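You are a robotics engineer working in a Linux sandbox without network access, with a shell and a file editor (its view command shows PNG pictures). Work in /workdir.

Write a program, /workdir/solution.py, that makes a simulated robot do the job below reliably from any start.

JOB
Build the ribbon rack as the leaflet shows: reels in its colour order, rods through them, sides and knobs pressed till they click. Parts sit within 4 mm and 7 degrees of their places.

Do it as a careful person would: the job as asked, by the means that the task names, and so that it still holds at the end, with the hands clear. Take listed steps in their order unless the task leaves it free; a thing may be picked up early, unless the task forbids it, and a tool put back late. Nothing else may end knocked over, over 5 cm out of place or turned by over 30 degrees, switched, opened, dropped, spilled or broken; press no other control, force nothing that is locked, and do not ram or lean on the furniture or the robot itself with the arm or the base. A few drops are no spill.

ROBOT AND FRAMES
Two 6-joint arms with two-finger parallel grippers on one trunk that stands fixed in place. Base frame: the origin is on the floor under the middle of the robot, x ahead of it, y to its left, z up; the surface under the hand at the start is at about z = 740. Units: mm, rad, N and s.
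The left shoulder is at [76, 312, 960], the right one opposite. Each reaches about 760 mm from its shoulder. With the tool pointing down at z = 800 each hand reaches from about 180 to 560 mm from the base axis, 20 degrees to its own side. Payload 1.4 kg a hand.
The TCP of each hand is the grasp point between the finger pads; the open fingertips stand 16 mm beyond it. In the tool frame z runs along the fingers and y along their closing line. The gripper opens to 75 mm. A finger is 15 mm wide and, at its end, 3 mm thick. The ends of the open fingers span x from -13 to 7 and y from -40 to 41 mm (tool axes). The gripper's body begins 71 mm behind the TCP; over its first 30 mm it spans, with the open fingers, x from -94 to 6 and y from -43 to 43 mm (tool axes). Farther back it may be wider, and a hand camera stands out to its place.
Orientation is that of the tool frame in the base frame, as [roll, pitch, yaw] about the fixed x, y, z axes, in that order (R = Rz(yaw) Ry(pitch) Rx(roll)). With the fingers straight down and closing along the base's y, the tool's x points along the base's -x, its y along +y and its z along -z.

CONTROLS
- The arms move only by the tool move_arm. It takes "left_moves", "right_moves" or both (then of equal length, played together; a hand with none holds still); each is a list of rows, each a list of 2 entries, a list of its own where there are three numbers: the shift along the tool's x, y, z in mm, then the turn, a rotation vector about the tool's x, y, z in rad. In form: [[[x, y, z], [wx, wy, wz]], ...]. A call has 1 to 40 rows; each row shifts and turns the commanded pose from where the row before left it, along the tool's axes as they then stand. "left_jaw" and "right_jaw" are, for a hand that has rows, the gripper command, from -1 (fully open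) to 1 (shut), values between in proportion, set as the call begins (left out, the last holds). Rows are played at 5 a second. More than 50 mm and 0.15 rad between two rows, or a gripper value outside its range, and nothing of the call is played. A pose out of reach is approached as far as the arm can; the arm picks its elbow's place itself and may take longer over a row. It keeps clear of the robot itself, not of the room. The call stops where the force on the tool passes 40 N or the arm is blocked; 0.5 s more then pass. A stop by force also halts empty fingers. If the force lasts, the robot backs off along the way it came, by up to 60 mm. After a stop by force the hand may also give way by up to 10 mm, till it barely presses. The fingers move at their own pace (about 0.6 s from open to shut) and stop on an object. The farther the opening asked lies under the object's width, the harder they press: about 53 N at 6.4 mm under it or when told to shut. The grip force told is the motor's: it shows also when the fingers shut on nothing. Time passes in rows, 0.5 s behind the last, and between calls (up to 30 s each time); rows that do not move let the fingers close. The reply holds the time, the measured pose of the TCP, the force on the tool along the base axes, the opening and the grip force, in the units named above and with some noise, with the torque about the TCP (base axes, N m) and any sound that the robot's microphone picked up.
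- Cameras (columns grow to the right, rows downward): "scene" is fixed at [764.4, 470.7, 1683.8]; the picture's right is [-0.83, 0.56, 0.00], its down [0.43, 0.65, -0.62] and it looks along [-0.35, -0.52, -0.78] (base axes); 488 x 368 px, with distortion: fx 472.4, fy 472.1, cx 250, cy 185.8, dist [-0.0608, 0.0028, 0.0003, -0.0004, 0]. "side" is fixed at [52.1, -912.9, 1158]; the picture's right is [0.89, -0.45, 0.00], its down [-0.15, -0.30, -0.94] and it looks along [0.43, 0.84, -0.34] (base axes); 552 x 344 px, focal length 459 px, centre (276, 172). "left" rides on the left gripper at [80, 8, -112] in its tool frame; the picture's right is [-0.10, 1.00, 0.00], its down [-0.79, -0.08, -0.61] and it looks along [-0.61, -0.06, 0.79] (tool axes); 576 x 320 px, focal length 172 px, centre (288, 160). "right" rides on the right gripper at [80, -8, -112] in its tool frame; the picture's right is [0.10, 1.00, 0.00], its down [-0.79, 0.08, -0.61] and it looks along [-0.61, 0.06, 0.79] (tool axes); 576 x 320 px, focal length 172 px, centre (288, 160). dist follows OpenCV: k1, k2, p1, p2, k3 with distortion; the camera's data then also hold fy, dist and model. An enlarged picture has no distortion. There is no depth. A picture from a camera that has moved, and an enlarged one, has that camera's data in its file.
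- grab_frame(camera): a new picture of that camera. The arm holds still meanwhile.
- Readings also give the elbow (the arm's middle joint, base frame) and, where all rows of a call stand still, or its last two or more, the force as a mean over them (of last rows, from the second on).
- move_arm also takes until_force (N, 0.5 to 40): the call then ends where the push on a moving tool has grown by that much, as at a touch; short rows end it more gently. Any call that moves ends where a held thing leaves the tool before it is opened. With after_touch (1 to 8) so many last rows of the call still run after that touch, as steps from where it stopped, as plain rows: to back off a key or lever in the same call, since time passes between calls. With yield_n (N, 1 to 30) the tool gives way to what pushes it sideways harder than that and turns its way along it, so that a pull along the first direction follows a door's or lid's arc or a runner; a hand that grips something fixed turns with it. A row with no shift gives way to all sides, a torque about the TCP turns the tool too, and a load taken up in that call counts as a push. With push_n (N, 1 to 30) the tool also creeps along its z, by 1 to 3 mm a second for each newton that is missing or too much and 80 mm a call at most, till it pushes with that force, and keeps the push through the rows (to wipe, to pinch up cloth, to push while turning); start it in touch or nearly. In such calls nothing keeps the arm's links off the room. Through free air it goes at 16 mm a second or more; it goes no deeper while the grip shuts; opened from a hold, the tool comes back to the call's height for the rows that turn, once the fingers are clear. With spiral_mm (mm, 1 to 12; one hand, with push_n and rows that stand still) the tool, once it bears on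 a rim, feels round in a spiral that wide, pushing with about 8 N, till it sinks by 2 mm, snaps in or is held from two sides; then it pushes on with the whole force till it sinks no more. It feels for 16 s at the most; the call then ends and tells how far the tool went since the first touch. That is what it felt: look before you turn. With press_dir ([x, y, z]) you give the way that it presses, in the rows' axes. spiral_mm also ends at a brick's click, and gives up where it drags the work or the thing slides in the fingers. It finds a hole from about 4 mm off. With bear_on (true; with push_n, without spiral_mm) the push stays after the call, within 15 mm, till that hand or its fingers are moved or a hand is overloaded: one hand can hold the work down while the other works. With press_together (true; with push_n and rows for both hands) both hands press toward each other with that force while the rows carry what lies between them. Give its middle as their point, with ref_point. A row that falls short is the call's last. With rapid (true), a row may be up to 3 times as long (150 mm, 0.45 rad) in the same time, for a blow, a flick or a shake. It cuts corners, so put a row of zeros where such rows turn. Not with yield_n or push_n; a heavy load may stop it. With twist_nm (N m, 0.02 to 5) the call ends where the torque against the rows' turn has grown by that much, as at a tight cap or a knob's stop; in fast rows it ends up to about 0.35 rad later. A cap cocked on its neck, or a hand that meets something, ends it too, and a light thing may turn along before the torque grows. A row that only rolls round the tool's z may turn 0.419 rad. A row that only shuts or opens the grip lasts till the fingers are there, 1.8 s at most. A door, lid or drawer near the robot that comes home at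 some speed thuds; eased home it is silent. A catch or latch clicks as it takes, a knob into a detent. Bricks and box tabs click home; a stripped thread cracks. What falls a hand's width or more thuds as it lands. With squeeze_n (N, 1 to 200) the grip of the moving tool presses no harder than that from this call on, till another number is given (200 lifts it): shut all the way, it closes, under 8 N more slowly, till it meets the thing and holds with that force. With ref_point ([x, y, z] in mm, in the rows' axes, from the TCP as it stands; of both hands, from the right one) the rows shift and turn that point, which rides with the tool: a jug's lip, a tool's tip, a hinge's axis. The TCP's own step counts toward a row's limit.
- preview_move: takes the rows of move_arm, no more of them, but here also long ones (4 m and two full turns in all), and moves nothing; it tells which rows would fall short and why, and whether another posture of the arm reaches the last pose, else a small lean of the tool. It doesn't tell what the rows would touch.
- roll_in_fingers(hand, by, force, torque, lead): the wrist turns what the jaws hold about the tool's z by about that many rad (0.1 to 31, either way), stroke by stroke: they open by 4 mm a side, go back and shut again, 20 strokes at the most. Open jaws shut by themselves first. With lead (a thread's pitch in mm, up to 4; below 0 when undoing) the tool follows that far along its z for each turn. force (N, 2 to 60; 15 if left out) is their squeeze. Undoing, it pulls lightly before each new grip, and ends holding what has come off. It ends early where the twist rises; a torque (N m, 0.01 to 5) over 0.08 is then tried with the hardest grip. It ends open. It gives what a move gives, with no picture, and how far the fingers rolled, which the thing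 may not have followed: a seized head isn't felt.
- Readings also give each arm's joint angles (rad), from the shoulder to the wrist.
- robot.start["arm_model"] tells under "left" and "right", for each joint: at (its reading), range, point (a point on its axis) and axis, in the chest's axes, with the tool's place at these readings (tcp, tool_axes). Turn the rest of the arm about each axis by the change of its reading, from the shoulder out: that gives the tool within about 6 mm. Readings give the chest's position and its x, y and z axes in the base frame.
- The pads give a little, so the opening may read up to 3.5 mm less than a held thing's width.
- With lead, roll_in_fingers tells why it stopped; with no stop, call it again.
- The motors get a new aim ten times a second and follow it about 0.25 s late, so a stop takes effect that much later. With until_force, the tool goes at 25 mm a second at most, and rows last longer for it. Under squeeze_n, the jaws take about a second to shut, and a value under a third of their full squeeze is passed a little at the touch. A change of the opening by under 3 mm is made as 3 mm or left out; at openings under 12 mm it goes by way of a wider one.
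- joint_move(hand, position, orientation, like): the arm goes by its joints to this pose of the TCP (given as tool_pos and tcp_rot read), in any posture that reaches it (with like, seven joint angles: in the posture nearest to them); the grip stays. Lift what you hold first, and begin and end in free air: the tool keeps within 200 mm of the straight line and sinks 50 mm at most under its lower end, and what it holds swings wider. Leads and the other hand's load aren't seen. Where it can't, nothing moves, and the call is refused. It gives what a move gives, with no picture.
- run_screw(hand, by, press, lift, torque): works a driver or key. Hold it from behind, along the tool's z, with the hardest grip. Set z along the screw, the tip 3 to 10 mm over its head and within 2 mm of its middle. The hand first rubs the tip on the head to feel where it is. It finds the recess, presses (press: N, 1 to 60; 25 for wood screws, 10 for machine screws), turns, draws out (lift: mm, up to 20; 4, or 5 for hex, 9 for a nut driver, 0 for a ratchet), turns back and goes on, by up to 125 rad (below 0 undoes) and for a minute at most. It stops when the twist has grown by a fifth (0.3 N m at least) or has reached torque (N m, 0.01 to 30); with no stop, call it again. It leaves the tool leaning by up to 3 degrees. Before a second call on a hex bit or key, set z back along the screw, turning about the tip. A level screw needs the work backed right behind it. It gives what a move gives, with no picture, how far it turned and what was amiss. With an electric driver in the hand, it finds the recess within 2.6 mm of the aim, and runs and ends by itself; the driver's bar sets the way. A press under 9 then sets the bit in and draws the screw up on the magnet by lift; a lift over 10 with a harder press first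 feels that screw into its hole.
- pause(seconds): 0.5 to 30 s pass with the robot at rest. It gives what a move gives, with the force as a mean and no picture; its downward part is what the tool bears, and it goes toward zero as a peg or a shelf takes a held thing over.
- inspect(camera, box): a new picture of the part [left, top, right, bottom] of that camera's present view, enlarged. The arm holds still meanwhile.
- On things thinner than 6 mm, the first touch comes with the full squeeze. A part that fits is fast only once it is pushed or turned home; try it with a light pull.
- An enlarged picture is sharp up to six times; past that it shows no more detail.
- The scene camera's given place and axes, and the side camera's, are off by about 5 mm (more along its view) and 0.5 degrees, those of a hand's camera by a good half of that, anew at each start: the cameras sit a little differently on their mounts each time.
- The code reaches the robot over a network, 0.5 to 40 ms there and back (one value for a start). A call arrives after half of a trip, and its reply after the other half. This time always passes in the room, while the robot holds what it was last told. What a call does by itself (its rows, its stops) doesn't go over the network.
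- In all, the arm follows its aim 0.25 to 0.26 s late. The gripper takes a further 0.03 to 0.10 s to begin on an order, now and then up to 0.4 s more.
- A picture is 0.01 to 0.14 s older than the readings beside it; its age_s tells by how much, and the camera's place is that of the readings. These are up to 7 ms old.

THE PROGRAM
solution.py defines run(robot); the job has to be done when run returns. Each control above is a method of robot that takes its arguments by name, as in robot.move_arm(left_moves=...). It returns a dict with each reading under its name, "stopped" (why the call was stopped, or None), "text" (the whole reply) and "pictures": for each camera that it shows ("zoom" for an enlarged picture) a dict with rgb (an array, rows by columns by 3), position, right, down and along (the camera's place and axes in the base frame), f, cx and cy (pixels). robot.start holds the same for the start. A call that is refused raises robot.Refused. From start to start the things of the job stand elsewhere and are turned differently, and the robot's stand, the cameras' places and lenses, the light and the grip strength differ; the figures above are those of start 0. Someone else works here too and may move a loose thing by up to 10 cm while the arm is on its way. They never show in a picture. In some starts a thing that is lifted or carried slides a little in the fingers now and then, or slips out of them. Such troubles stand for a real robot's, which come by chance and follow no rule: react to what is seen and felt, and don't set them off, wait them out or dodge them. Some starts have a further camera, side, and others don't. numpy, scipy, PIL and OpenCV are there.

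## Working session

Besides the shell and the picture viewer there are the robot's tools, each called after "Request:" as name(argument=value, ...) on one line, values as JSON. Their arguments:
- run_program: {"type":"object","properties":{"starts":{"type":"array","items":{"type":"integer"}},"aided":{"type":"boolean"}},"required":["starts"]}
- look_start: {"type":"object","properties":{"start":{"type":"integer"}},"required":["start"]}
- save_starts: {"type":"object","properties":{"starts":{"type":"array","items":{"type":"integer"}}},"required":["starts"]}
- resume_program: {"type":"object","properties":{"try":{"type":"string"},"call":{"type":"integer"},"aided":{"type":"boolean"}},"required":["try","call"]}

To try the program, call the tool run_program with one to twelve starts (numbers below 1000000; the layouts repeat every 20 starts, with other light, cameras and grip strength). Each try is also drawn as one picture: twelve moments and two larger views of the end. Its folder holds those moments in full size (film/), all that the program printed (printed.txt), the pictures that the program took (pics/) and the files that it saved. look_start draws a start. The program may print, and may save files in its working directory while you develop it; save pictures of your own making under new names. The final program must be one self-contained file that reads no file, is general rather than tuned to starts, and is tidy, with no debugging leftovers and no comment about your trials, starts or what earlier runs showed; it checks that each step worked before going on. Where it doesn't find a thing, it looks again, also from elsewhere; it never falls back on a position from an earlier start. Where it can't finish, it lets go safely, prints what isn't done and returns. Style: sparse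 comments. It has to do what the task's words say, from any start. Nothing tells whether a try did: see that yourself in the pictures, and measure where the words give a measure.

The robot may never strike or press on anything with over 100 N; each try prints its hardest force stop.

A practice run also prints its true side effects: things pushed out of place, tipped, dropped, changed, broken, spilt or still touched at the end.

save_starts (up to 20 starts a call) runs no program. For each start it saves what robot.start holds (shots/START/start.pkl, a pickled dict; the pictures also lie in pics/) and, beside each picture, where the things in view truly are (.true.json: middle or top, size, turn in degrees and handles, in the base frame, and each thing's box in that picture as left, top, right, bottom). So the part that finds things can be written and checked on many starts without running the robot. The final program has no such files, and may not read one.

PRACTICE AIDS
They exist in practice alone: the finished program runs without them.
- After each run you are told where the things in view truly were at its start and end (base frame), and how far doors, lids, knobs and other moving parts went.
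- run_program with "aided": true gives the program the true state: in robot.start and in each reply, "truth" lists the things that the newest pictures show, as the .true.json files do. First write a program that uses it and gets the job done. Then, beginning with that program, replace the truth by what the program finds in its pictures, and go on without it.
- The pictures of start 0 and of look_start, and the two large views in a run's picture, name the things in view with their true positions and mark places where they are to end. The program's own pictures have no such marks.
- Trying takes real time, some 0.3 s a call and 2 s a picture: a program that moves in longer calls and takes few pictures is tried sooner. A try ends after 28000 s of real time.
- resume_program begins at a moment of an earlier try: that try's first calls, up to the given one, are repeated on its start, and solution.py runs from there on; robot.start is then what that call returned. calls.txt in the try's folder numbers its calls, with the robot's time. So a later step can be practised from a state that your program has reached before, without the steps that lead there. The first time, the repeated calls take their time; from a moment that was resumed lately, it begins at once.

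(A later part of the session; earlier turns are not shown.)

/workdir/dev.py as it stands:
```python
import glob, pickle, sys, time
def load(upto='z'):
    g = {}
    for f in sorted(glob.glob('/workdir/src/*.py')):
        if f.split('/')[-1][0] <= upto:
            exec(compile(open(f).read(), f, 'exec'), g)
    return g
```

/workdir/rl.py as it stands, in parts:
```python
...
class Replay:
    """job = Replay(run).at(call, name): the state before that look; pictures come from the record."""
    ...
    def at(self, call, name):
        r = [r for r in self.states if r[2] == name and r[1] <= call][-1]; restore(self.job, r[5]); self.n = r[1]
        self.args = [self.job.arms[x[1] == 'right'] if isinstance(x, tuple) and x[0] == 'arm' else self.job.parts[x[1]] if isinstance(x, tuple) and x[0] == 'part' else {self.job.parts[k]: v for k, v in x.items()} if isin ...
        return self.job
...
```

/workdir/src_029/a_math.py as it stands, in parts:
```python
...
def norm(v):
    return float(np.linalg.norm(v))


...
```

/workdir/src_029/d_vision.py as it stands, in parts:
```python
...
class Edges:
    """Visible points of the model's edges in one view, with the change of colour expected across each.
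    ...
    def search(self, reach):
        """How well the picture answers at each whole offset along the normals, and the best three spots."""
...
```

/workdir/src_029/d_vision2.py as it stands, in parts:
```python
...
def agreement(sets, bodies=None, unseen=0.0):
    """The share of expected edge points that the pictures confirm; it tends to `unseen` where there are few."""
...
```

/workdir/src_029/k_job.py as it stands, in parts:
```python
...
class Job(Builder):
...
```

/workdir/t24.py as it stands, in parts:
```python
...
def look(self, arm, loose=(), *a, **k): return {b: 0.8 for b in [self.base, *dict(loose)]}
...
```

```bash
cd /workdir && cat src/d_vision.py src/d_vision2.py src/d_vision4.py
```

```text
HUE = np.array([[0.4, 0.4, 0.4], [1.5, 0, -1.5], [-1, 2, -1]], np.float32).T


class Eye:
    """A camera pose (x right, y down, z along) that several pictures may share."""

    def __init__(self, T):
        self.T = T


class View:
    def __init__(self, picture, eye):
        self.eye, self.f = eye, float(picture["f"])
        self.centre = np.array([picture["cx"], picture["cy"]], float) - 0.5
        rgb = np.ascontiguousarray(picture["rgb"][..., :3])
        if picture.get("dist") is not None:
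            K = np.array([[self.f, 0, self.centre[0]], [0, picture.get("fy", self.f), self.centre[1]], [0, 0, 1]])
            flat = K.copy()
            flat[1, 1] = self.f
            rgb = cv2.undistort(rgb, K, np.array(picture["dist"], float), None, flat)
        self.rgb = rgb
        self.size = np.array(rgb.shape[1::-1])
        self.tone = cv2.GaussianBlur(tone(rgb), (0, 0), 0.7)

    def project(self, X):
        C = apply(inv(self.eye.T), X)
        return self.centre + self.f * C[..., :2] / np.maximum(C[..., 2:], 1.0), C[..., 2]

    def rays(self, uv):
        d = (np.asarray(uv, float) - self.centre) / self.f
        return np.concatenate([d, np.ones(d.shape[:-1] + (1,))], -1) @ self.eye.T[:3, :3].T

    def inside(self, uv, margin=0):
        return ((uv >= margin) & (uv <= self.size - 1 - margin)).all(-1)


def tone(rgb):
    return np.log(np.asarray(rgb, np.float32) + 25)


def camera_pose(picture):
    R = np.column_stack([picture[k] for k in ("right", "down", "along")])
    return pose(picture["position"], Rotation.from_matrix(R).as_matrix())


def cast(bodies, origin, rays):
    """First hit of each ray: its depth, the solid's running number and its shaded colour."""
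    depth, which = np.full(len(rays), np.inf), np.full(len(rays), -1)
    colour = np.zeros((len(rays), 3))
    length = np.linalg.norm(rays, axis=1)
    k = -1
    for body in bodies:
        R = body.T[:3, :3]
        o, d = (origin - body.at) @ R, rays @ R
        mids = np.array([s.mid for s in body.solids]) - o
        reach = np.array([s.reach for s in body.solids])
        slack = (mids ** 2).sum(1) - reach ** 2
        near = (mids @ d.T >= np.sqrt(np.maximum(slack, 0))[:, None] * length) | (slack < 0)[:, None]
        for s, mask in zip(body.solids, near):
            k += 1
            i = np.flatnonzero(mask)
            if not len(i):
                continue
            slope = d[i] @ s.normals.T + 1e-12
            t = (s.offsets - s.normals @ o) / slope
            entering = np.where(slope < 0, t, -np.inf)
            face = entering.argmax(1)
            enter = entering[np.arange(len(i)), face]
            hit = (enter < np.where(slope > 0, t, np.inf).min(1)) & (enter > 0) & (enter < depth[i])
            i, up = i[hit], s.normals[face[hit]] @ R[2]
            depth[i], which[i] = enter[hit], k
            colour[i] = s.colour * (0.68 + 0.32 * up[:, None])
    return depth, which, colour


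class Edges:
    """Visible points of the model's edges in one view, with the change of colour expected across each.

    An edge is `faint` where like colours meet, so that only the light tells which side is the brighter.
    """

    def __init__(self, view, bodies, wanted, spacing=7.0, grid=True):
        self.view, self.bodies = view, bodies
        eye = view.eye.T[:3, 3]
        parts, k = [], -1
        for b, body in enumerate(bodies):
            local = apply(inv(body.T), eye)
            for s in body.solids:
                k += 1
                if body not in wanted or not s.edges:
                    continue
                uv, z = view.project(apply(body.T, s.mid))
                if z < -s.reach or (z > 2 * s.reach and not view.inside(uv, -2.5 * view.f * s.reach / z)):
                    continue
                P, D = s.outline(local, max(1.0, spacing * max(norm(local - s.mid), 80) / view.f))
                parts.append((P, D, np.full(len(P), b), np.full(len(P), k), np.zeros(len(P), bool)))
            if body.name == "mat" and body in wanted and grid:
                P, D = grid_marks()
                first = k + 1 - len(body.solids)
                parts.append((P, D, np.full(len(P), b), np.full(len(P), first), np.ones(len(P), bool)))
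        parts.append((np.zeros((0, 3)), np.zeros((0, 3)), np.zeros(0, int), np.zeros(0, int), np.zeros(0, bool)))
        self.P, self.D, self.body, self.solid, self.ridge = (np.concatenate(c) for c in zip(*parts))
        X, D = self.world()
        self.uv, z = view.project(X)
        t = view.project(X + 0.1 * D)[0] - self.uv
        self.tangent = unit(t)
        self.normal = self.tangent[:, ::-1] * [1, -1]
        self.z = z
        across = np.abs((unit(X - eye) * np.cross(D, EZ)).sum(1))
        fine = view.f / np.maximum(z, 1) * np.sqrt(np.maximum(1 - across ** 2, 0)) > 0.75
        slant = np.linalg.norm(t, axis=1) * 10 * z / view.f
        sparse = slant > np.where(self.ridge, 0.25, 0.05 + 0.2 * (np.arange(len(z)) * 0.618 % 1))
        self.keep((z > 20) & view.inside(self.uv, 4) & sparse & (fine | ~self.ridge))
        wide = np.where(self.ridge, 3.0, 1.1)[:, None] * self.normal
        n = len(self.uv)
        depth, which, colour = cast(bodies, eye, view.rays(np.vstack([self.uv - wide, self.uv + wide])))
        own = (which.reshape(2, n) == self.solid)
        clear = ((depth.reshape(2, n) > self.z - 2.0 - 6 * self.z / view.f) | (own & ~own.all(0))).all(0)
        change = tone(colour[n:]) - tone(colour[:n])
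        self.change = np.where(self.ridge[:, None], 0.1, change)
        self.faint = ~self.ridge & (np.linalg.norm(change, axis=1) < 0.22)
        self.change[self.faint] = 0.25
        inner = self.faint & (np.abs(np.diff(np.minimum(depth, 1e5).reshape(2, n), axis=0)[0]) < 4 + 12 * self.z / view.f)
        outline = own.any(0) & clear & (which.reshape(2, n) >= 0).all(0)
        self.keep(np.where(self.ridge, own.all(0), outline & ~(inner | self.faint & own.all(0))))

    def keep(self, mask):
        for name, value in list(vars(self).items()):
            if isinstance(value, np.ndarray):
                setattr(self, name, value[mask])

    def world(self):
        T = np.array([b.T for b in self.bodies])[self.body]
        return np.einsum("nij,nj->ni", T[:, :3, :3], self.P) + T[:, :3, 3], np.einsum("nij,nj->ni", T[:, :3, :3], self.D)

    def search(self, reach):
        """How well the picture answers at each whole offset along the normals, and the best three spots."""
        n = len(self.uv)
        self.answer = np.zeros((n, 2 * reach + 3))
        self.spots, self.strength = np.zeros((n, 3)), np.zeros((n, 3))
        if not n:
            return
        offsets = np.arange(-reach - 3, reach + 4)
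        line = self.uv[:, None] + offsets[:, None] * self.normal[:, None]
        profile = np.zeros((n, len(offsets), 3))
        for along in (-2.0, -0.7, 0.7, 2.0):
            at = (line + along * self.tangent[:, None]).astype(np.float32)
            profile += cv2.remap(self.view.tone, at[..., 0], at[..., 1], cv2.INTER_LINEAR, borderMode=cv2.BORDER_REPLICATE) / 4
        step = profile[:, 3:-1] - profile[:, 1:-3]
        crest = np.minimum(profile[:, 2:-2] - profile[:, :-4], profile[:, 2:-2] - profile[:, 4:]).mean(2)
        bend = (profile[:, 2:-2] - (profile[:, :-4] + profile[:, 4:]) / 2).mean(2)
        size = np.linalg.norm(self.change, axis=1)[:, None]
        fit = np.einsum("nkc,nc->nk", step, self.change) / size
        fit[self.faint] = np.abs(fit[self.faint])
        alike = np.clip((fit / (np.linalg.norm(step, axis=2) + 1e-6) - 0.45) / 0.35, 0, 1)
        ridge = self.ridge[:, None]
        raw = np.where(ridge, bend, fit)
        self.answer = np.where(ridge, np.clip(crest / 0.035, 0, 1) * (crest < 0.3),
                               np.clip(fit / (0.1 + 0.22 * size), 0, 1) * alike)
        a, b, c = raw[:, :-2], raw[:, 1:-1], raw[:, 2:]
        peak = np.where((b > a) & (b >= c) & (self.answer[:, 1:-1] > 0.3), self.answer[:, 1:-1] + 0.3 * np.tanh(b), 0)
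        best = np.argsort(-peak, axis=1)[:, :3]
        fine = np.arange(-reach, reach + 1) + 0.5 * (a - c) / np.minimum(a - 2 * b + c, -1e-9) * (peak > 0)
        self.spots = np.take_along_axis(fine, best, 1)
        self.strength = np.minimum(np.take_along_axis(peak, best, 1), 1)

    def residuals(self, scale):
        """Distance to the likeliest spot, its weight, and its slope with respect to a shift of the point."""
        X = self.world()[0]
        uv, z = self.view.project(X)
        miss = self.spots - ((uv - self.uv) * self.normal).sum(1)[:, None]
        weight = self.strength / (1 + (miss / scale) ** 2) ** 2
        pick = weight.argmax(1)[:, None]
        flat = (uv - self.view.centre) / self.view.f
        slope = np.column_stack([self.normal, -(self.normal * flat).sum(1)]) * (self.view.f / z)[:, None]
        return X, np.take_along_axis(miss, pick, 1)[:, 0], np.take_along_axis(weight, pick, 1)[:, 0], slope @ self.view.eye.T[:3, :3].T


def grid_marks():
    xs, ys = (np.arange(lo + GRID, hi, GRID) for lo, hi in (MAT_X, MAT_Y))
    a = [(x, y + k * GRID, 0) for x in xs for y in ys[:-1] for k in (0.3, 0.7)]
    b = [(x + k * GRID, y, 0) for x in xs[:-1] for y in ys for k in (0.3, 0.7)]
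    return np.array(a + b), np.array([EY] * len(a) + [EX] * len(b))
def spread(shift, turn, about=(0, 0, 0)):
    """Information matrix of a nudge that is known to `shift` mm and `turn` rad at the offset `about`."""
    A = lever(about)
    return A.T @ np.diag(1 / np.r_[np.broadcast_to(shift, 3), np.broadcast_to(turn, 3)] ** 2) @ A


def in_axes(T, information):
    """An information matrix that is given in the axes of T, in the outer axes."""
    axes = np.kron(np.eye(2), T[:3, :3])
    return axes @ information @ axes.T


def fit(views, bodies, wanted, free, stages, riding=()):
    """Move the eyes and bodies in `free` (thing -> information matrix) till the edges lie on the pictures' edges.

    Bodies in `riding` (body -> eye or body) are carried along with that one. Returns the edges and the covariances.
    """
    things, riding = list(free), dict(riding)
    slot = {t: slice(6 * i, 6 * i + 6) for i, t in enumerate(things)}
    moved = np.zeros(6 * len(things))
    prior = np.zeros((len(moved), len(moved)))
    for t in things:
        prior[slot[t], slot[t]] = free[t]
    for reach, scales in stages:
        sets = [Edges(v, bodies, wanted) for v in views]
        for E in sets:
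            E.search(reach)
        for scale in np.repeat(scales, 2):
            H, g = prior.copy(), -prior @ moved
            for E in sets:
                X, miss, weight, slope = E.residuals(scale)
                A = np.zeros((len(X), len(moved)))

                def pull(thing, rows, sign):
                    if thing in slot:
                        A[rows, slot[thing]] += sign * np.hstack([slope[rows], np.cross(X[rows] - thing.T[:3, 3], slope[rows])])

                pull(E.view.eye, slice(None), -1)
                for b in np.unique(E.body):
                    pull(bodies[b], E.body == b, 1)
                    pull(riding.get(bodies[b]), E.body == b, 1)
                weight = weight / (1.5 * scale) ** 2
                H, g = H + (A.T * weight) @ A, g + (A.T * weight) @ miss
            step = np.linalg.solve(H, g)
            moved += step
            for t in sorted(things, key=lambda t: isinstance(t, Eye)):
                before, t.T = t.T, nudged(t.T, step[slot[t]])
                for body, eye in riding.items():
                    if eye is t:
                        body.T = t.T @ inv(before) @ body.T
    C = np.linalg.inv(H)
    return sets, {t: C[slot[t], slot[t]] for t in things}


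def agreement(sets, bodies=None, unseen=0.0):
    """The share of expected edge points that the pictures confirm; it tends to `unseen` where there are few."""
    hits = total = 0
    for E in sets:
        rows = ~E.faint & np.isin(E.body, [i for i, b in enumerate(E.bodies) if bodies is None or b in bodies])
        if rows.any():
            hits, total = hits + (E.residuals(1.5)[2][rows] > 0.3).sum(), total + rows.sum()
    return (hits + 6 * unseen) / (total + 6)


def scan(E, moves, blur=1.6, most=500):
    """Score of each rigid move (4 x 4, in the kit's frame) of the edge points."""
    rows = np.flatnonzero(~E.ridge & ~E.faint)
    if not len(rows):
        return np.zeros(len(moves))
    rows = rows[np.linspace(0, len(rows) - 1, min(most, len(rows))).astype(int)]
    soft = cv2.GaussianBlur(E.view.tone, (0, 0), blur)
    slopes = np.stack(np.gradient(soft, axis=(1, 0)), -1).reshape(-1, 6) * 2.5 * blur
    size = np.linalg.norm(E.change[rows], axis=1)
    expect = (unit(E.change[rows])[:, :, None] * E.normal[rows][:, None]).reshape(-1, 6).astype(np.float32)
    X = np.c_[E.world()[0][rows], np.ones(len(rows))]
    scores = []
    for chunk in np.array_split(inv(E.view.eye.T) @ moves, len(moves) // 400 + 1):
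        C = X @ chunk[:, :3].transpose(0, 2, 1)
        uv = np.rint(E.view.centre + E.view.f * C[..., :2] / np.maximum(C[..., 2:], 1)).astype(int)
        seen = E.view.inside(uv)
        got = slopes[(uv[..., 1] * E.view.size[0] + uv[..., 0]) * seen]
        along = (got * expect).sum(-1)
        alike = np.clip(along / (np.linalg.norm(got, axis=-1) + 0.03), 0, 1)
        scores.append((np.clip(along / (0.1 + 0.3 * size), 0, 1) * alike ** 2 * seen).mean(1))
    return np.concatenate(scores)


def turns_about(point, vectors):
    return pose(point, rot(vectors)) @ pose(-point)


def peaks(scores, places, apart, count):
    chosen = []
    for i in np.argsort(-scores)[:2000]:
        if all(norm(places[i] - places[j]) > apart for j in chosen):
            chosen.append(i)
            if len(chosen) == count:
                break
    return chosen


WIDE = ((12, (7, 5, 3.5)), (6, (2.5, 1.7)), (4, (1.3, 1.0)))
NARROW = WIDE[1:]
FACES = np.concatenate([turn(EX, [0, 90, 180, 270]), turn(EY, [90, 270])])


def ground(X):
    on_mat = (X[..., 0] > MAT_X[0]) & (X[..., 0] < MAT_X[1]) & (np.abs(X[..., 1]) < MAT_Y[1])
    return np.where(on_mat, 0.0, -10.0)


class Clues:
    """For each colour, how much better it explains the pixels of a view than the known bodies do, from -1 to 1."""

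    def __init__(self, view, bodies, colours, step=2):
        self.view, self.step = view, step
        seen = view.tone[::step, ::step]
        pixels = lattice(range(seen.shape[0]), range(seen.shape[1]))[:, ::-1] * step
        depth, which, drawn = cast(bodies, view.eye.T[:3, 3], view.rays(pixels))
        self.depth, which, drawn = (a.reshape(seen.shape[:2] + a.shape[1:]) for a in (depth, which, tone(drawn)))
        bare = which == 0 if (which == 0).mean() > 0.05 else which <= 1
        light = np.median((seen - drawn)[bare], 0) if bare.any() else 0

        def unlike(expected, darker):
            d = (seen - expected) @ HUE
            d[..., 0] -= np.clip(d[..., 0], -darker, 0.15)
            return np.linalg.norm(d, axis=-1)

        known = np.min([unlike(np.roll(d, shift, (0, 1)) + light, 0.2) for d in (drawn, cv2.blur(drawn, (3, 3)))
                        for shift in lattice((-1, 0, 1), (-1, 0, 1))], 0)
        self.maps = np.array([np.clip((np.minimum(known, 0.6) - unlike(tone(c) + light, 0.45)) / 0.3, -1, 1) for c in colours])

    def blurred(self, pixels):
        other = copy.copy(self)
        other.maps = np.array([cv2.GaussianBlur(m, (0, 0), pixels / self.step) for m in self.maps])
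        return other

    def at(self, X, colour):
        """The clue at each point; none where that is out of sight."""
        uv, z = self.view.project(X)
        shown = self.view.inside(uv, self.step) & (z > 30)
        u, v = np.moveaxis(np.rint(uv / self.step).astype(int) * shown[..., None], -1, 0)
        return self.maps[colour, v, u] * (shown & (z < self.depth[v, u] + 12))


def likely_spots(views, others, part, count):
    """Where on the table the views show the part's colour unexplained."""
    colour = part.solids[2 if part.kind == "reel" else 0].colour
    spots = lattice(range(MAT_X[0] - 70, MAT_X[1] + 130, 7), range(-620, 621, 7), range(2, 110, 14))
    scores = -spots[:, 2] / 400 - np.linalg.norm(spots - part.centre, axis=1) / 1500
    for view in views:
        size = view.f / norm(view.eye.T[:3, 3])
        clue = Clues(view, others, [colour], 1).blurred(4 * size).at(spots, 0)
        scores = scores + np.maximum(clue, 0.4 * clue)
    return spots[peaks(scores, spots, 20 + part.reach / 2, count)]


def likely_poses(views, others, part, spot, count):
    """Poses near the spot in which the part covers the most of what looks like it, found by random search."""
    points, normals, colours = part.surface()
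    colours, shade = np.unique(colours, axis=0, return_inverse=True)
    clues = [Clues(view, others, colours) for view in views]
    best = (pose(spot) @ turn(EZ, np.arange(0, 360, 60))[:, None] @ FACES).reshape(-1, 4, 4)
    for scale in 0.8 ** np.arange(13):
        steps = RANDOM.normal(size=(len(best), 100, 6)) * RANDOM.uniform(0, scale, (len(best), 100, 1))
        shifts = steps[..., :3] * (8 + 0.6 * points.max(0)) @ best[:, :3, :3].swapaxes(-1, -2)
        trials = nudged(best[:, None], np.concatenate([shifts, steps[..., 3:] * (0.25, 0.25, 0.45)], -1))
        R = trials[..., :3, :3].swapaxes(-1, -2)
        X = points @ R + trials[..., None, :3, 3]
        air = X[..., 2].min(-1) - ground(trials[..., :3, 3])
        trials[..., 2, 3] -= np.minimum(air, 0)
        X[..., 2] -= np.minimum(air, 0)[..., None]
        scores = -0.0004 * np.clip(air, 0, 40)
        for clue in clues:
            eye = clue.view.eye.T[:3, 3]
            facing = np.maximum(normals @ R @ unit(eye - spot), 0)
            blur = (0.8 + 7 * scale) * clue.view.f / norm(eye - spot)
            scores = scores + (facing * clue.blurred(blur).at(X, shade.ravel())).mean(-1)
        best = trials[np.arange(len(best)), scores.argmax(1)]
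    shapes = np.concatenate([best[:, :3, 3], 25 * best[:, :3, 1], 25 * np.abs(best[:, :3, 2]) * (part.kind in ("side", "rail"))], 1)
    return best[peaks(scores.max(1), shapes, 8, count)] @ pose(-part.middle)


def refit(views, bodies, part, starts, information, riders=()):
    """Fit the part's edges from each of these poses, leave it in the best, and tell how well the views bear that out."""
    found = []
    for T in starts:
        move([part, *riders], T @ inv(part.T))
        sets, _ = fit(views, bodies, [part, *riders], {part: information}, WIDE, dict.fromkeys(riders, part))
        found.append((agreement(sets), part.T))
    score, T = max(found, key=lambda f: f[0])
    move([part, *riders], T @ inv(part.T))
    return score


def move(bodies, T):
    for body in bodies:
        body.T = T @ body.T
```

```bash
cd /workdir && cat devlib.py; cat > x24.py <<'P'
from rl import *
import devlib
G = Job.look.__globals__
_fit = G['fit']; last = {}
def fit2(*a, **k):
    out = _fit(*a, **k); last['sets'] = out[0]; return out
G['fit'] = fit2
for run in sys.argv[1:]:
    R = Replay(run); seen = set()
    for r in R.states:
        if r[2] != 'look' or (len(r[3]) > 3 and r[3][3] != 1): continue
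        loads = [a['load'] for a in r[5]['arms']]
        key = (tuple(loads), len(r[5]['lists']['built']))
        if not any(l and ('reel' in l or 'side' in l) for l in loads) or key in seen or not r[5]['lists']['built']: continue
        if not loads[r[3][0][1] == 'right']: continue
        job = R.at(r[1], 'look'); arm = R.args[0]
        if norm(arm.load.at[:2]) > 110: continue
        seen.add(key)
        try: job.look(*R.args, **R.kw)
        except (Snag, StopIteration) as e: print(r[1], 'failed'); continue
        reels = [b for b in job.built if b.kind == 'reel']
        sets = [Edges(E.view, E.bodies, reels) for E in last['sets']]
        for E in sets: E.search(4)
        print(run[-2:], r[1], arm.load.name[:6], ' '.join('%s %.2f' % (b.name[:2], agreement(sets, [b], 0.6)) for b in reels))
P
python3 x24.py 029_start57 029_start49 029_start66 029_start51
```

```text
import dev, pickle, time, sys, glob
globals().update(dev.load())
def draw(view, E, scale=2, colour_by_weight=True, sc=1.5):
    im = cv2.resize(view.rgb, None, fx=scale, fy=scale, interpolation=cv2.INTER_CUBIC)
    if len(E.uv):
        X, r, w, J = E.residuals(sc)
        uv = view.project(X)[0]
        for p, t, ww, rg in zip(uv, E.tangent, w, E.ridge):
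            q = (p + 0.5) * scale - 0.5
            c = ((0, 255, 255) if rg else (0, 255, 0)) if ww > 0.3 else (255, 0, 0)
            cv2.line(im, tuple(((q - 2 * t) * 16).astype(int)), tuple(((q + 2 * t) * 16).astype(int)), c, 1, cv2.LINE_AA, 4)
    return im
def tile(ims, cols, out):
    w = max(i.shape[1] for i in ims); h = max(i.shape[0] for i in ims)
    W = np.zeros((h * ((len(ims) + cols - 1) // cols), w * cols, 3), np.uint8)
    for k, im in enumerate(ims): W[k // cols * h:k // cols * h + im.shape[0], k % cols * w:k % cols * w + im.shape[1]] = im
    cv2.imwrite(out, W[..., ::-1])
57 76 purple pi 0.47
57 120 blue r pi 0.56 pu 0.62
57 163 teal r pi 0.73 pu 0.37 bl 0.69
57 191 red re pi 0.47 pu 0.43 bl 0.49 te 0.67
57 216 orange pi 0.43 pu 0.48 bl 0.36 te 0.52 re 0.87
57 264 yellow pi 0.45 pu 0.60 bl 0.73 te 0.92 re 0.84 or 0.51
57 296 green  pi 0.39 pu 0.48 bl 0.79 te 0.81 re 0.72 or 0.46 ye 0.16
57 433 left s pi 0.48 pu 0.51 bl 0.65 te 0.53 re 0.79 or 0.67 ye 0.12 gr 0.78
57 467 right  pi 0.38 pu 0.35 bl 0.47 te 0.56 re 0.60 or 0.38 ye 0.10 gr 0.53
49 56 purple pi 0.35
49 80 blue r pi 0.41 pu 0.84
49 103 teal r pi 0.21 pu 0.23 bl 0.80
49 130 red re pi 0.58 pu 0.87 bl 0.83 te 0.71
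49 154 orange pi 0.27 pu 0.59 bl 0.75 te 0.53 re 0.69
49 178 yellow pi 0.63 pu 0.35 bl 0.56 te 0.38 re 0.60 or 0.81
49 202 green  pi 0.36 pu 0.55 bl 0.83 te 0.41 re 0.71 or 0.75 ye 0.43
49 226 left s pi 0.78 pu 0.77 bl 0.54 te 0.75 re 0.47 or 0.45 ye 0.60 gr 0.82
49 263 right  pi 0.34 pu 0.69 bl 0.53 te 0.67 re 0.53 or 0.33 ye 0.50 gr 0.77
66 108 purple pi 0.66
66 134 blue r pi 0.31 pu 0.75
66 162 teal r pi 0.60 pu 0.60 bl 0.87
66 189 red re pi 0.60 pu 0.50 bl 0.53 te 0.39
66 213 orange pi 0.64 pu 0.47 bl 0.27 te 0.39 re 0.74
66 258 yellow pi 0.78 pu 0.32 bl 0.39 te 0.31 re 0.60 or 0.90
66 283 green  pi 0.57 pu 0.53 bl 0.47 te 0.28 re 0.80 or 0.53 ye 0.56
66 314 left s pi 0.47 pu 0.35 bl 0.30 te 0.17 re 0.70 or 0.60 ye 0.67 gr 0.60
66 348 right  pi 0.51 pu 0.38 bl 0.30 te 0.26 re 0.50 or 0.59 ye 0.48 gr 0.59
51 56 purple pi 0.31
51 79 blue r pi 0.26 pu 0.68
51 101 teal r pi 0.12 pu 0.27 bl 0.71
51 125 red re pi 0.41 pu 0.70 bl 0.85 te 0.65
51 148 orange pi 0.36 pu 0.67 bl 0.83 te 0.85 re 0.52
51 177 yellow pi 0.63 pu 0.60 bl 0.39 te 0.38 re 0.60 or 0.75
51 345 green  pi 0.28 pu 0.60 bl 0.74 te 0.80 re 0.55 or 0.63 ye 0.49
51 371 left s pi 0.67 pu 0.44 bl 0.59 te 0.48 re 0.68 or 0.42 ye 0.68 gr 0.30
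51 424 right  pi 0.40 pu 0.65 bl 0.70 te 0.69 re 0.63 or 0.57 ye 0.53 gr 0.64
```

```bash
cd /workdir && sed -n 325,400p runs/029_start55/log.txt | cut -c1-150
```

```text
    #354 look r p101 ag 0.71 d0.7 b0.60 | 0.67 [  33.6 -376.3   13.4] r [-0.5 -0.0 -0.2] slip 0.2
    glide x1 miss [-2.2  0.7 -2.8] [ 0.0  0.7 -0.1]
  #356 look l p102 ag 0.83 d2.7 b0.78
  #356 t664 set_side right
    #359 look r p103 ag 0.68 d1.0 b0.57 | 0.68 [ -0.3 -68.5 103.6] r [-0.9  0.8  0.1] slip -0.1
    glide x1 miss [-1.2 -1.2 -1.8] [ 0.1  0.5 -0.2]
    #362 look r p104 ag 0.69 d0.6 b0.57 | 0.76 [  1.1 -65.1  48.4] r [-2.5 -6.9 -0.3] slip -0.4
    glide x1 miss [0.6 0.1 1.2] [-0.1 -0.0 -0.1]
    steer x1 miss [0.6 0.1 1.2] [-0.1 -0.0 -0.1]
    glide x1 miss [-0.7 -3.0  2.1] [-0.8  0.1  0.0]
    #366 look r p105 ag 0.71 d0.5 b0.59 | 0.78 [ -0.4 -59.5  40.9] r [-3.4 -6.6  0.1] slip 0.2
    glide x1 miss [-0.9 -1.8  4.7] [-0.5  0.4  0.2]
    #369 look r p106 ag 0.70 d0.5 b0.56 | 0.81 [  0.7 -59.9  34.1] r [-3.1 -6.6  0.3] slip 0.2
    glide x1 miss [1.3 1.5 4.6] [0.3 0.0 0.4]
    #372 look r p107 ag 0.70 d0.3 b0.57 | 0.80 [  1.0 -60.1  31.9] r [-2.2 -4.9  0.2] slip 2.0
    glide x1 miss [-0.7 -4.1  6.8] [-0.9  0.2  0.1]
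    #375 look r p108 ag 0.70 d0.3 b0.53 | 0.81 [  0.7 -60.2  34.3] r [-3.6 -6.7  0.1] slip 0.3
    glide x1 miss [-0.8  0.0 -1.0] [-0.4  0.6 -0.0]
    #378 look r p109 ag 0.69 d0.4 b0.55 | 0.72 [  0.4 -64.4  49.9] r [-2.9 -6.4 -0.1] slip -0.1
    glide x1 miss [-0.1  0.4  1.4] [-0.1  0.0 -0.1]
    steer x1 miss [-0.1  0.4  1.4] [-0.1  0.0 -0.1]
    glide x1 miss [-2.0 -5.4  0.6] [-1.0  0.2 -0.1]
    #382 look r p110 ag 0.70 d0.5 b0.58 | 0.75 [ -0.8 -60.0  38.4] r [-3.7 -6.7 -0.1] slip 0.1
    glide x1 miss [-1.3 -3.0  4.5] [-0.7  0.4  0.1]
    #385 look r p111 ag 0.70 d0.4 b0.54 | 0.79 [  0.1 -60.1  34.1] r [-3.2 -6.7  0.2] slip 0.0
    glide x1 miss [0.2 1.0 5.4] [0.2 0.2 0.2]
    #388 look r p112 ag 0.70 d0.5 b0.52 | 0.76 [  0.3 -60.3  32.6] r [-2.1 -5.5  0.2] slip 1.3
    glide x1 miss [ 0.7 -5.2  4.5] [-1.1  0.3  0.1]
    #391 look r p113 ag 0.71 d0.6 b0.54 | 0.83 [  0.5 -60.1  31.7] r [-3.8 -4.7  0.2] slip 2.1
    glide x1 miss [ 0.2 -0.2 -0.9] [-0.2  0.1 -0.0]
    #394 look r p114 ag 0.69 d0.7 b0.53 | 0.69 [  1.2 -63.6  49.5] r [-2.6 -6.7 -0.1] slip 0.2
    glide x1 miss [-0.2 -0.2  0.4] [ 0.1  0.3 -0.1]
    steer x1 miss [-0.2 -0.2  0.4] [ 0.1  0.3 -0.1]
    glide x1 miss [ 1.4 -2.6  0.4] [-0.3 -0.4 -0.2]
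    #398 look r p115 ag 0.73 d0.5 b0.56 | 0.83 [  3.8 -60.2  39.4] r [-2.9 -7.4 -0.3] slip 0.1
    glide x1 miss [-0.1 -1.4  5.0] [-0.0  0.1 -0.1]
    #401 look r p116 ag 0.72 d0.5 b0.55 | 0.83 [  0.9 -60.4  34.5] r [-2.6 -6.8 -0.3] slip 0.1
    glide x1 miss [-0.1  0.9  6.9] [ 0.3  0.2 -0.1]
    #404 look r p117 ag 0.70 d0.3 b0.57 | 0.78 [  1.0 -60.6  34.1] r [-2.0 -6.5 -0.3] slip 0.2
    glide x1 miss [-0.1 -2.9  6.3] [-0.2 -0.0 -0.1]
    #407 look r p118 ag 0.72 d0.4 b0.57 | 0.77 [  1.1 -60.5  33.6] r [-2.8 -6.1 -0.3] slip 0.9
    SNAG the right side does not find its slot
CHECKPOINT before recover call 407
#407 t720 recover
  glide x1 miss [-2.8 -1.0  0.4] [ 0.0  0.3 -0.0]
#411 t726 install right side
  #413 look l p119 ag 0.85 d0.1 b0.78
  #413 t726 set_side right
    #416 look r p120 ag 0.70 d0.6 b0.62 | 0.77 [ -4.1 -68.9 108.1] r [-0.1  0.7  0.3] slip 1.1
    glide x1 miss [-2.0 -1.1 -0.1] [-0.1  0.6 -0.2]
    #419 look r p121 ag 0.69 d0.6 b0.53 | 0.72 [  1.3 -65.3  50.8] r [-2.8 -7.2 -0.4] slip -0.9
    glide x1 miss [-1.2  0.2  0.8] [-0.1  0.2  0.2]
    steer x1 miss [-1.2  0.2  0.8] [-0.1  0.2  0.2]
    glide x1 miss [-2.2 -3.9  0.7] [-0.6  0.4 -0.1]
    #423 look r p122 ag 0.72 d0.3 b0.59 | 0.78 [ -1.5 -60.1  39.2] r [-3.2 -6.4 -0.1] slip 0.1
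    glide x1 miss [-1.9 -2.5  1.3] [-0.4  0.3  0.2]
    #426 look r p123 ag 0.72 d0.5 b0.57 | 0.84 [  0.1 -60.3  30.5] r [-2.8 -6.7  0.2] slip -0.0
    glide x1 miss [ 0.8 -0.0  2.4] [-0.0 -0.3 -0.1]
    #429 look r p124 ag 0.70 d0.7 b0.56 | 0.74 [  0.7 -61.2  20.5] r [-0.0 -0.3 -0.1] slip -0.0
    #429 t747 press
      push right F [4.3 0.8 7.9] at [ -3.6 -61.5  71.2]
      push right F [ 2.2 -0.4 14.9] at [ -5.4 -62.0  69.8]
      push right F [ 1.3  1.3 18.8] at [ -7.8 -62.4  67.6]
      #433 move_arm heard: snap
      push right F [ 2.6  1.4 21.7] at [ -9.3 -62.6  65.8]
      push right F [1.0 1.3 2.4] at [ -4.6 -61.3  69.2]
      push right F [0.6 1.1 2.1] at [ -4.4 -61.3  69.4]
    glide x1 miss [0.9 0.2 3.2] [ 0.2 -0.5 -0.0]
CHECKPOINT right side call 437
#437 t758 install left rod
  missing p125 ag 0.69 {'left rod': np.float64(0.29)}
  #440 t763 pick left rod left cost 5.0 w22 z[ 0.7 -0.0 -0.7] rest None
    #443 look l p126 ag 0.75 d0.9 b0.88 | 0.84 [-31.6 305.3  19.0] r [ -0.0 -90.0]
    glide x1 miss [ 1.0 -0.9  1.5] [-0.3  0.0  0.1]
    #445 look l p127 ag 0.69 d0.6 b0.80 | 0.71 [-30.5 305.1  18.9] r [  0.0 -89.9]
    glide x1 miss [ 1.2 -1.3  1.8] [-0.2 -0.3  0.1]
```

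```bash
cd /workdir && sed -n 248,330p runs/029_start58/log.txt | cut -c1-150
```

```text
    glide x1 miss [-0.5  0.9  0.1] [ 0.1 -0.1  0.2]
    #269 look l p75 ag 0.67 d0.5 b0.60 | 0.70 [ 35.0 374.1  12.5] r [-0.6 -0.0  0.2]
    glide x1 miss [ 0.7  0.8 -0.1] [-0.1  0.2  0.2]
    jaws l 11.3
    #272 look l p76 ag 0.64 d0.3 b0.60 | 0.58 [ 36.2 374.3  12.4] r [-0.5 -0.8  0.6] slip -0.7
    glide x1 miss [1.2 0.2 0.3] [ 0.1 -0.0  0.1]
  #274 look r p77 ag 0.86 d1.6 b0.79
  #274 t527 set_side left
    #277 look l p78 ag 0.77 d1.1 b0.80 | 0.74 [ -0.2  65.6 108.1] r [-0.1  0.2 -0.2] slip 0.7
    glide x1 miss [-0.2  0.5  0.2] [ 0.2  0.0 -0.0]
    #280 look l p79 ag 0.76 d0.9 b0.82 | 0.76 [ 1.1 65.6 50.6] r [ 3.2 -7.2  0.3] slip -0.2
    glide x1 miss [-0.0 -0.2 -0.8] [ 0.4  0.1 -0.0]
    steer x1 miss [-0.0 -0.2 -0.8] [ 0.4  0.1 -0.0]
    glide x1 miss [ 0.3  3.8 -0.1] [ 0.5  0.3 -0.1]
    #284 look l p80 ag 0.76 d1.1 b0.80 | 0.71 [ 2.0 60.5 38.3] r [ 3.1 -6.6  0.3] slip 0.1
    glide x1 miss [-0.7  2.4  4.3] [0.4 0.9 0.1]
    #287 look l p81 ag 0.75 d0.5 b0.78 | 0.74 [-0.0 60.7 33.7] r [ 2.8 -5.9  0.4] slip 0.2
    glide x1 miss [-0.5 -0.1  6.6] [-0.2  0.5  0.1]
    #290 look l p82 ag 0.75 d1.1 b0.77 | 0.77 [-0.1 60.9 34.3] r [ 2.2 -6.5  0.4] slip -0.1
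    glide x1 miss [0.6 4.3 7.7] [0.2 0.2 0.1]
    #293 look l p83 ag 0.76 d0.8 b0.78 | 0.73 [ 2.1 60.7 35.0] r [ 2.9 -6.8  0.4] slip 0.0
    glide x1 miss [-4.0  2.7 -3.2] [0.8 0.8 0.2]
    #296 look l p84 ag 0.75 d0.8 b0.83 | 0.70 [-1.6 66.8 49.6] r [ 3.2 -6.6  0.4] slip -0.3
    glide x1 miss [ 0.9 -1.3  0.1] [ 0.1 -0.1 -0.0]
    steer x1 miss [ 0.9 -1.3  0.1] [ 0.1 -0.1 -0.0]
    glide x1 miss [0.0 5.1 0.7] [ 0.7  0.3 -0.0]
    #300 look l p85 ag 0.75 d1.5 b0.79 | 0.73 [ 1.2 60.4 36.6] r [ 3.5 -6.7  0.3] slip 0.2
    glide x1 miss [-0.5  3.8  5.3] [ 0.7 -0.0 -0.0]
    #303 look l p86 ag 0.75 d0.8 b0.77 | 0.78 [ 0.2 60.5 34.7] r [ 3.0 -6.7  0.1] slip 0.2
    glide x1 miss [-1.1 -0.9  7.5] [-0.0  0.0  0.0]
    #306 look l p87 ag 0.76 d0.4 b0.78 | 0.77 [ 0.2 60.9 34.9] r [ 2.4 -6.9  0.3] slip 0.0
    glide x1 miss [1.0 6.0 7.4] [ 0.6  0.2 -0.2]
    #309 look l p88 ag 0.76 d0.7 b0.78 | 0.70 [ 2.1 60.5 34.8] r [ 3.3 -6.7  0.2] slip 0.1
    glide x1 miss [ 0.1 -0.9  0.3] [ 0.4 -0.2 -0.0]
    #312 look l p89 ag 0.73 d0.7 b0.82 | 0.56 [ 2.2 63.0 50.8] r [ 2.9 -7.0  0.4] slip 0.3
    glide x1 miss [-0.1 -0.7 -0.5] [ 0.1 -0.1  0.0]
    steer x1 miss [-0.1 -0.7 -0.5] [ 0.1 -0.1  0.0]
    glide x1 miss [ 0.2  2.6 -0.6] [0.2 0.2 0.2]
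    #316 look l p90 ag 0.75 d0.8 b0.78 | 0.75 [ 2.1 60.7 37.6] r [ 2.9 -7.2  0.4] slip -0.3
    glide x1 miss [-0.3  2.0  4.7] [0.6 0.2 0.1]
    #319 look l p91 ag 0.77 d0.8 b0.78 | 0.75 [ 0.6 60.9 34.6] r [ 2.9 -6.6  0.5] slip 0.1
    glide x1 miss [-0.8 -0.5  7.6] [-0.4  0.3  0.1]
    #322 look l p92 ag 0.76 d0.4 b0.79 | 0.73 [ 0.6 60.8 34.9] r [ 2.1 -6.8  0.3] slip -0.0
    glide x1 miss [1.5 2.4 7.3] [ 0.1  0.2 -0.2]
    #325 look l p93 ag 0.76 d0.9 b0.79 | 0.73 [ 2.2 60.5 34.7] r [ 2.7 -6.6  0.3] slip 0.1
    SNAG the left side does not find its slot
CHECKPOINT before recover call 325
#325 t583 recover
  glide x1 miss [ 2.2 -1.6  1.3] [-0.3 -0.5 -0.1]
#329 t590 install left side
  #331 look r p94 ag 0.85 d0.2 b0.79
  #331 t590 set_side left
    #334 look l p95 ag 0.74 d1.0 b0.83 | 0.59 [  6.0  64.1 105.8] r [-0.4  1.1  0.3] slip 1.9
    glide x1 miss [ 0.3 -0.2 -0.2] [ 0.1  0.3 -0.1]
    #337 look l p96 ag 0.73 d0.7 b0.78 | 0.70 [ 0.5 64.1 50.6] r [ 2.9 -7.5  0.1] slip -0.7
    glide x1 miss [-0.1 -0.3 -0.9] [0.2 0.2 0.3]
    steer x1 miss [-0.1 -0.3 -0.9] [0.2 0.2 0.3]
    glide x1 miss [-0.6  3.6 -0.4] [0.6 0.7 0.3]
    #341 look l p97 ag 0.75 d1.4 b0.79 | 0.74 [ 0.9 60.7 38.1] r [ 3.2 -6.3  0.8] slip 0.1
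    glide x1 miss [-1.2  2.5  4.1] [ 0.2  1.0 -0.2]
    #344 look l p98 ag 0.76 d0.7 b0.78 | 0.75 [-0.5 60.7 33.5] r [ 2.5 -5.8  0.3] slip 0.1
    glide x1 miss [-1.3 -0.2  7.1] [0.1 0.4 0.0]
    #347 look l p99 ag 0.75 d1.2 b0.77 | 0.75 [-0.6 60.8 34.5] r [ 2.6 -6.6  0.3] slip -0.0
    glide x1 miss [-0.2  4.1  6.8] [ 0.4  0.3 -0.1]
    #350 look l p100 ag 0.75 d1.0 b0.76 | 0.73 [ 0.5 60.6 34.2] r [ 3.0 -6.3  0.4] slip 0.3
    glide x1 miss [-0.1 -1.0  0.9] [ 0.0  0.0 -0.0]
    #353 look l p101 ag 0.74 d0.8 b0.78 | 0.69 [ 1.7 62.4 51.2] r [ 2.5 -7.1  0.5] slip 0.0
    glide x1 miss [ 0.3 -0.7  0.4] [0.1 0.1 0.0]
    steer x1 miss [ 0.3 -0.7  0.4] [0.1 0.1 0.0]
    glide x1 miss [0.7 5.5 0.3] [ 1.4  0.2 -0.1]
    #357 look l p102 ag 0.75 d0.4 b0.77 | 0.73 [ 2.4 60.2 39.1] r [ 3.9 -6.9  0.4] slip -0.0
    glide x1 miss [-1.5  2.5  6.5] [ 0.9  0.4 -0.2]
    #360 look l p103 ag 0.75 d0.4 b0.76 | 0.75 [-0.3 60.3 35.8] r [ 3.4 -6.6  0.1] slip 0.0
    glide x1 miss [-0.4 -0.6  4.0] [-0.1 -0.0 -0.1]
    #363 look l p104 ag 0.75 d0.4 b0.75 | 0.77 [ 1.4 60.9 31.2] r [ 2.3 -7.1  0.3] slip -0.0
    glide x1 miss [ 1.0 -1.3  1.6] [ 0.1  0.1 -0.1]
    #366 look l p105 ag 0.75 d1.1 b0.86 | 0.69 [ 0.8 61.0 19.8] r [ 0.2 -0.0  0.4] slip -0.1
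    #366 t630 press
      push left F [-0.2 -0.1  8.8] at [-1.3 60.7 71.6]
      #368 move_arm heard: snap
      push left F [ 0.1 -0.5 16.2] at [-1.7 61.5 69.9]
      push left F [ 0.7 -0.7  1.8] at [-1.7 61.2 70.5]
      push left F [ 2.5 -0.9  1.1] at [-1.6 61.1 71.0]
```

```bash
cd /workdir && cat > x25.py <<'P'
import re, glob, numpy as np
for f in sorted(glob.glob('runs/029_*/log.txt')):
    on = False
    for l in open(f):
        if 'set_side' in l: on = True; print(); print(f[-10:-8], l.split()[-1][0], end=': ')
        elif 'CHECKPOINT' in l or 'press' in l: on = False
        elif on and ' look ' in l:
            m = re.search(r'\| ([\d.]+) \[(.*?)\] r \[(.*?)\]', l)
            p, r = np.array(m[2].split(), float), np.array(m[3].split(), float)
            if p[2] > 45: print('//', end=' '); continue
            s = np.sign(p[1]); lean = np.radians(r[0] * s); tip = np.radians(-r[1]); drop = 12.3 * np.cos(tip) + 40 * np.sin(tip)
            zc = p[2] - drop - 5.85 * np.sin(lean); yc = abs(p[1]) + drop * np.sin(lean) - 5.85 - 40 * np.radians(r[2]) * s
            yw = yc - (25.9 - zc) * np.sin(lean)
            print('(z%.1f y%.1f w%.1f l%.1f)' % (zc - 18, yc, yw, r[0] * s), end=' ')
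P
python3 x25.py | cut -c1-400
```

```text
49 l: // // (z7.7 y54.0 w54.0 l2.9) (z-6.8 y55.6 w54.8 l3.1) (z-10.8 y55.2 w55.3 l-0.2) 
49 r: // // (z4.8 y54.6 w54.5 l3.2) (z-3.7 y55.1 w54.4 l3.0) (z-10.0 y54.8 w54.9 l-0.1) 
51 l: // // (z3.6 y55.3 w55.0 l3.3) (z-0.9 y55.6 w55.2 l2.7) (z-1.3 y55.6 w55.3 l1.8) (z-0.8 y55.7 w55.2 l3.0) // (z2.9 y55.5 w55.1 l4.0) (z-1.6 y55.9 w55.3 l3.2) (z-7.6 y56.2 w55.5 l2.6) (z-10.9 y55.5 w55.4 l0.4) 
51 r: // // (z3.1 y54.8 w54.5 l3.6) (z-1.1 y54.9 w54.4 l3.0) (z-1.9 y54.9 w54.5 l2.4) (z-1.2 y55.1 w54.6 l3.2) // (z3.2 y54.9 w54.6 l3.8) (z-0.9 y54.9 w54.5 l3.2) (z-2.1 y54.9 w54.5 l1.9) (z-6.5 y55.4 w54.5 l3.5) (z-10.9 y54.4 w54.5 l-0.3) 
53 l: // // (z3.9 y55.3 w55.0 l3.6) (z-4.9 y55.8 w55.1 l3.3) (z-10.0 y55.3 w55.3 l0.0) 
53 r: // // (z4.3 y55.1 w54.9 l3.1) (z-4.1 y55.5 w55.0 l2.7) (z-10.6 y55.5 w55.6 l-0.4) 
54 l: // // (z3.9 y55.2 w54.9 l3.6) (z-6.2 y55.9 w55.2 l3.0) (z-10.8 y55.4 w55.4 l-0.0) 
54 r: // // (z4.6 y54.4 w54.2 l3.3) (z-4.3 y54.9 w54.2 l3.2) (z-10.4 y54.9 w54.9 l-0.1) 
55 l: // // (z1.4 y55.5 w55.2 l2.8) (z0.2 y55.4 w55.1 l2.6) (z-0.9 y55.7 w55.3 l2.4) (z0.2 y55.6 w55.2 l3.3) // (z2.5 y55.5 w55.2 l3.5) (z-0.2 y55.6 w55.2 l2.7) (z-1.0 y55.4 w55.1 l2.3) (z-0.0 y55.6 w55.1 l3.5) // (z2.1 y55.6 w55.3 l2.8) (z-1.6 y55.7 w55.2 l2.6) (z-7.2 y55.8 w55.1 l2.6) (z-10.8 y55.3 w55.4 l-0.1) 
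55 r: // // (z5.7 y54.7 w54.6 l3.4) (z-1.0 y55.2 w54.7 l3.1) (z-2.0 y55.0 w54.6 l2.2) (z-1.0 y55.5 w54.9 l3.6) // (z3.1 y55.2 w54.9 l3.7) (z-1.1 y55.3 w54.8 l3.2) (z-1.7 y55.2 w54.8 l2.1) (z-2.2 y55.4 w54.7 l3.8) // (z3.8 y55.0 w54.8 l2.9) (z-0.7 y55.1 w54.7 l2.6) (z-0.9 y55.1 w54.8 l2.0) (z-1.2 y55.2 w54.8 l2.8) 
55 r: // // (z4.2 y55.1 w54.9 l3.2) (z-4.7 y55.4 w54.8 l2.8) (z-10.0 y55.3 w55.3 l0.0) 
57 l: // (z8.7 y63.4 w63.4 l3.3) (z1.5 y55.7 w55.4 l3.3) (z-6.2 y56.0 w55.2 l3.2) (z-11.1 y55.6 w55.5 l0.4) 
57 r: // // // // // // 
57 r: // // // // // // 
57 r: // // // // // // 
57 r: // 
57 r: // // (z5.9 y52.0 w51.9 l2.8) (z8.5 y51.4 w51.4 l2.8) (z3.7 y50.4 w50.3 l2.3) (z8.7 y49.6 w49.6 l2.3) 
57 r: // // 
57 r: // // // // (z6.2 y49.2 w49.1 l2.9) (z8.9 y49.1 w49.2 l3.9) (z9.1 y195.0 w195.0 l-0.6) (z-6.8 y320.9 w321.0 l-0.3) (z-14.0 y197.9 w197.7 l0.4) (z-19.1 y198.8 w198.3 l1.1) 
58 l: // // (z3.2 y55.3 w55.1 l3.1) (z-0.9 y55.4 w54.9 l2.8) (z-0.7 y55.4 w55.1 l2.2) (z-0.2 y55.4 w55.0 l2.9) // (z1.4 y55.4 w55.0 l3.5) (z-0.5 y55.5 w55.0 l3.0) (z-0.4 y55.6 w55.2 l2.4) (z-0.4 y55.5 w55.0 l3.3) // (z2.1 y55.4 w55.1 l2.9) (z-0.5 y55.6 w55.1 l2.9) (z-0.3 y55.4 w55.1 l2.1) (z-0.4 y55.2 w54.8 l2.7) 
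58 l: // // (z3.2 y55.2 w55.0 l3.2) (z-1.0 y55.4 w55.0 l2.5) (z-0.6 y55.5 w55.1 l2.6) (z-0.7 y55.3 w54.9 l3.0) // (z3.7 y55.2 w54.9 l3.9) (z0.6 y55.4 w54.9 l3.4) (z-4.2 y55.5 w55.0 l2.3) (z-10.5 y54.9 w54.8 l0.2) 
58 r: // // (z4.1 y55.1 w54.9 l3.1) (z-1.1 y55.3 w54.8 l2.6) (z-7.9 y55.7 w55.0 l2.4) (z-11.0 y55.0 w55.2 l-0.4) 
59 l: // // (z2.2 y55.5 w55.2 l2.9) (z-0.3 y55.6 w55.2 l2.8) (z-0.5 y55.6 w55.3 l2.3) (z-0.5 y55.6 w55.2 l3.0) // (z2.3 y55.6 w55.2 l3.4) (z-6.3 y56.0 w55.2 l3.1) (z-11.2 y55.1 w55.1 l0.0) 
59 r: // // (z5.2 y55.1 w54.9 l3.3) (z-3.9 y55.5 w54.9 l2.9) (z-11.1 y55.4 w55.5 l-0.2) 
62 l: // // (z8.2 y50.1 w50.1 l2.1) (z8.5 y50.2 w50.2 l2.1) (z8.6 y50.0 w50.0 l0.2) (z8.4 y50.0 w50.0 l2.0) // (z3.7 y55.3 w55.0 l3.8) (z-4.6 y55.8 w55.1 l3.1) (z-7.4 y55.2 w55.3 l-0.3) 
62 r: // // (z4.1 y55.3 w55.1 l3.3) (z-4.8 y55.5 w55.0 l2.6) (z-11.0 y55.5 w55.6 l-0.3) 
64 l: // // (z0.5 y55.7 w55.2 l3.5) (z-3.1 y55.7 w55.2 l2.8) (z-10.8 y55.3 w55.3 l-0.1) 
64 r: // // (z5.0 y55.0 w54.8 l3.0) (z-5.6 y55.8 w55.0 l3.1) (z-11.1 y55.7 w55.7 l-0.0) 
66 l: // // (z3.8 y55.5 w55.3 l3.0) (z-4.1 y56.2 w55.5 l3.2) (z-9.6 y55.1 w55.1 l-0.2) 
66 r: // // (z4.1 y55.1 w54.9 l3.1) (z-6.0 y55.7 w55.0 l3.1) (z-9.6 y55.6 w55.6 l0.1) 
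67 l: // // (z4.2 y55.5 w55.3 l3.4) (z-5.4 y55.8 w55.1 l3.1) (z-10.6 y55.4 w55.4 l-0.0) 
67 r: // // (z4.2 y55.4 w55.1 l3.5) (z-0.8 y55.5 w55.2 l2.5) (z-0.8 y55.7 w55.4 l2.3) (z-0.9 y55.5 w55.1 l3.1) // (z4.2 y55.4 w55.1 l3.8) (z-0.7 y55.5 w55.0 l3.0) (z-1.0 y55.4 w55.1 l2.1) (z-6.0 y56.0 w55.1 l3.9) (z-11.0 y55.4 w55.4 l-0.1) 
```

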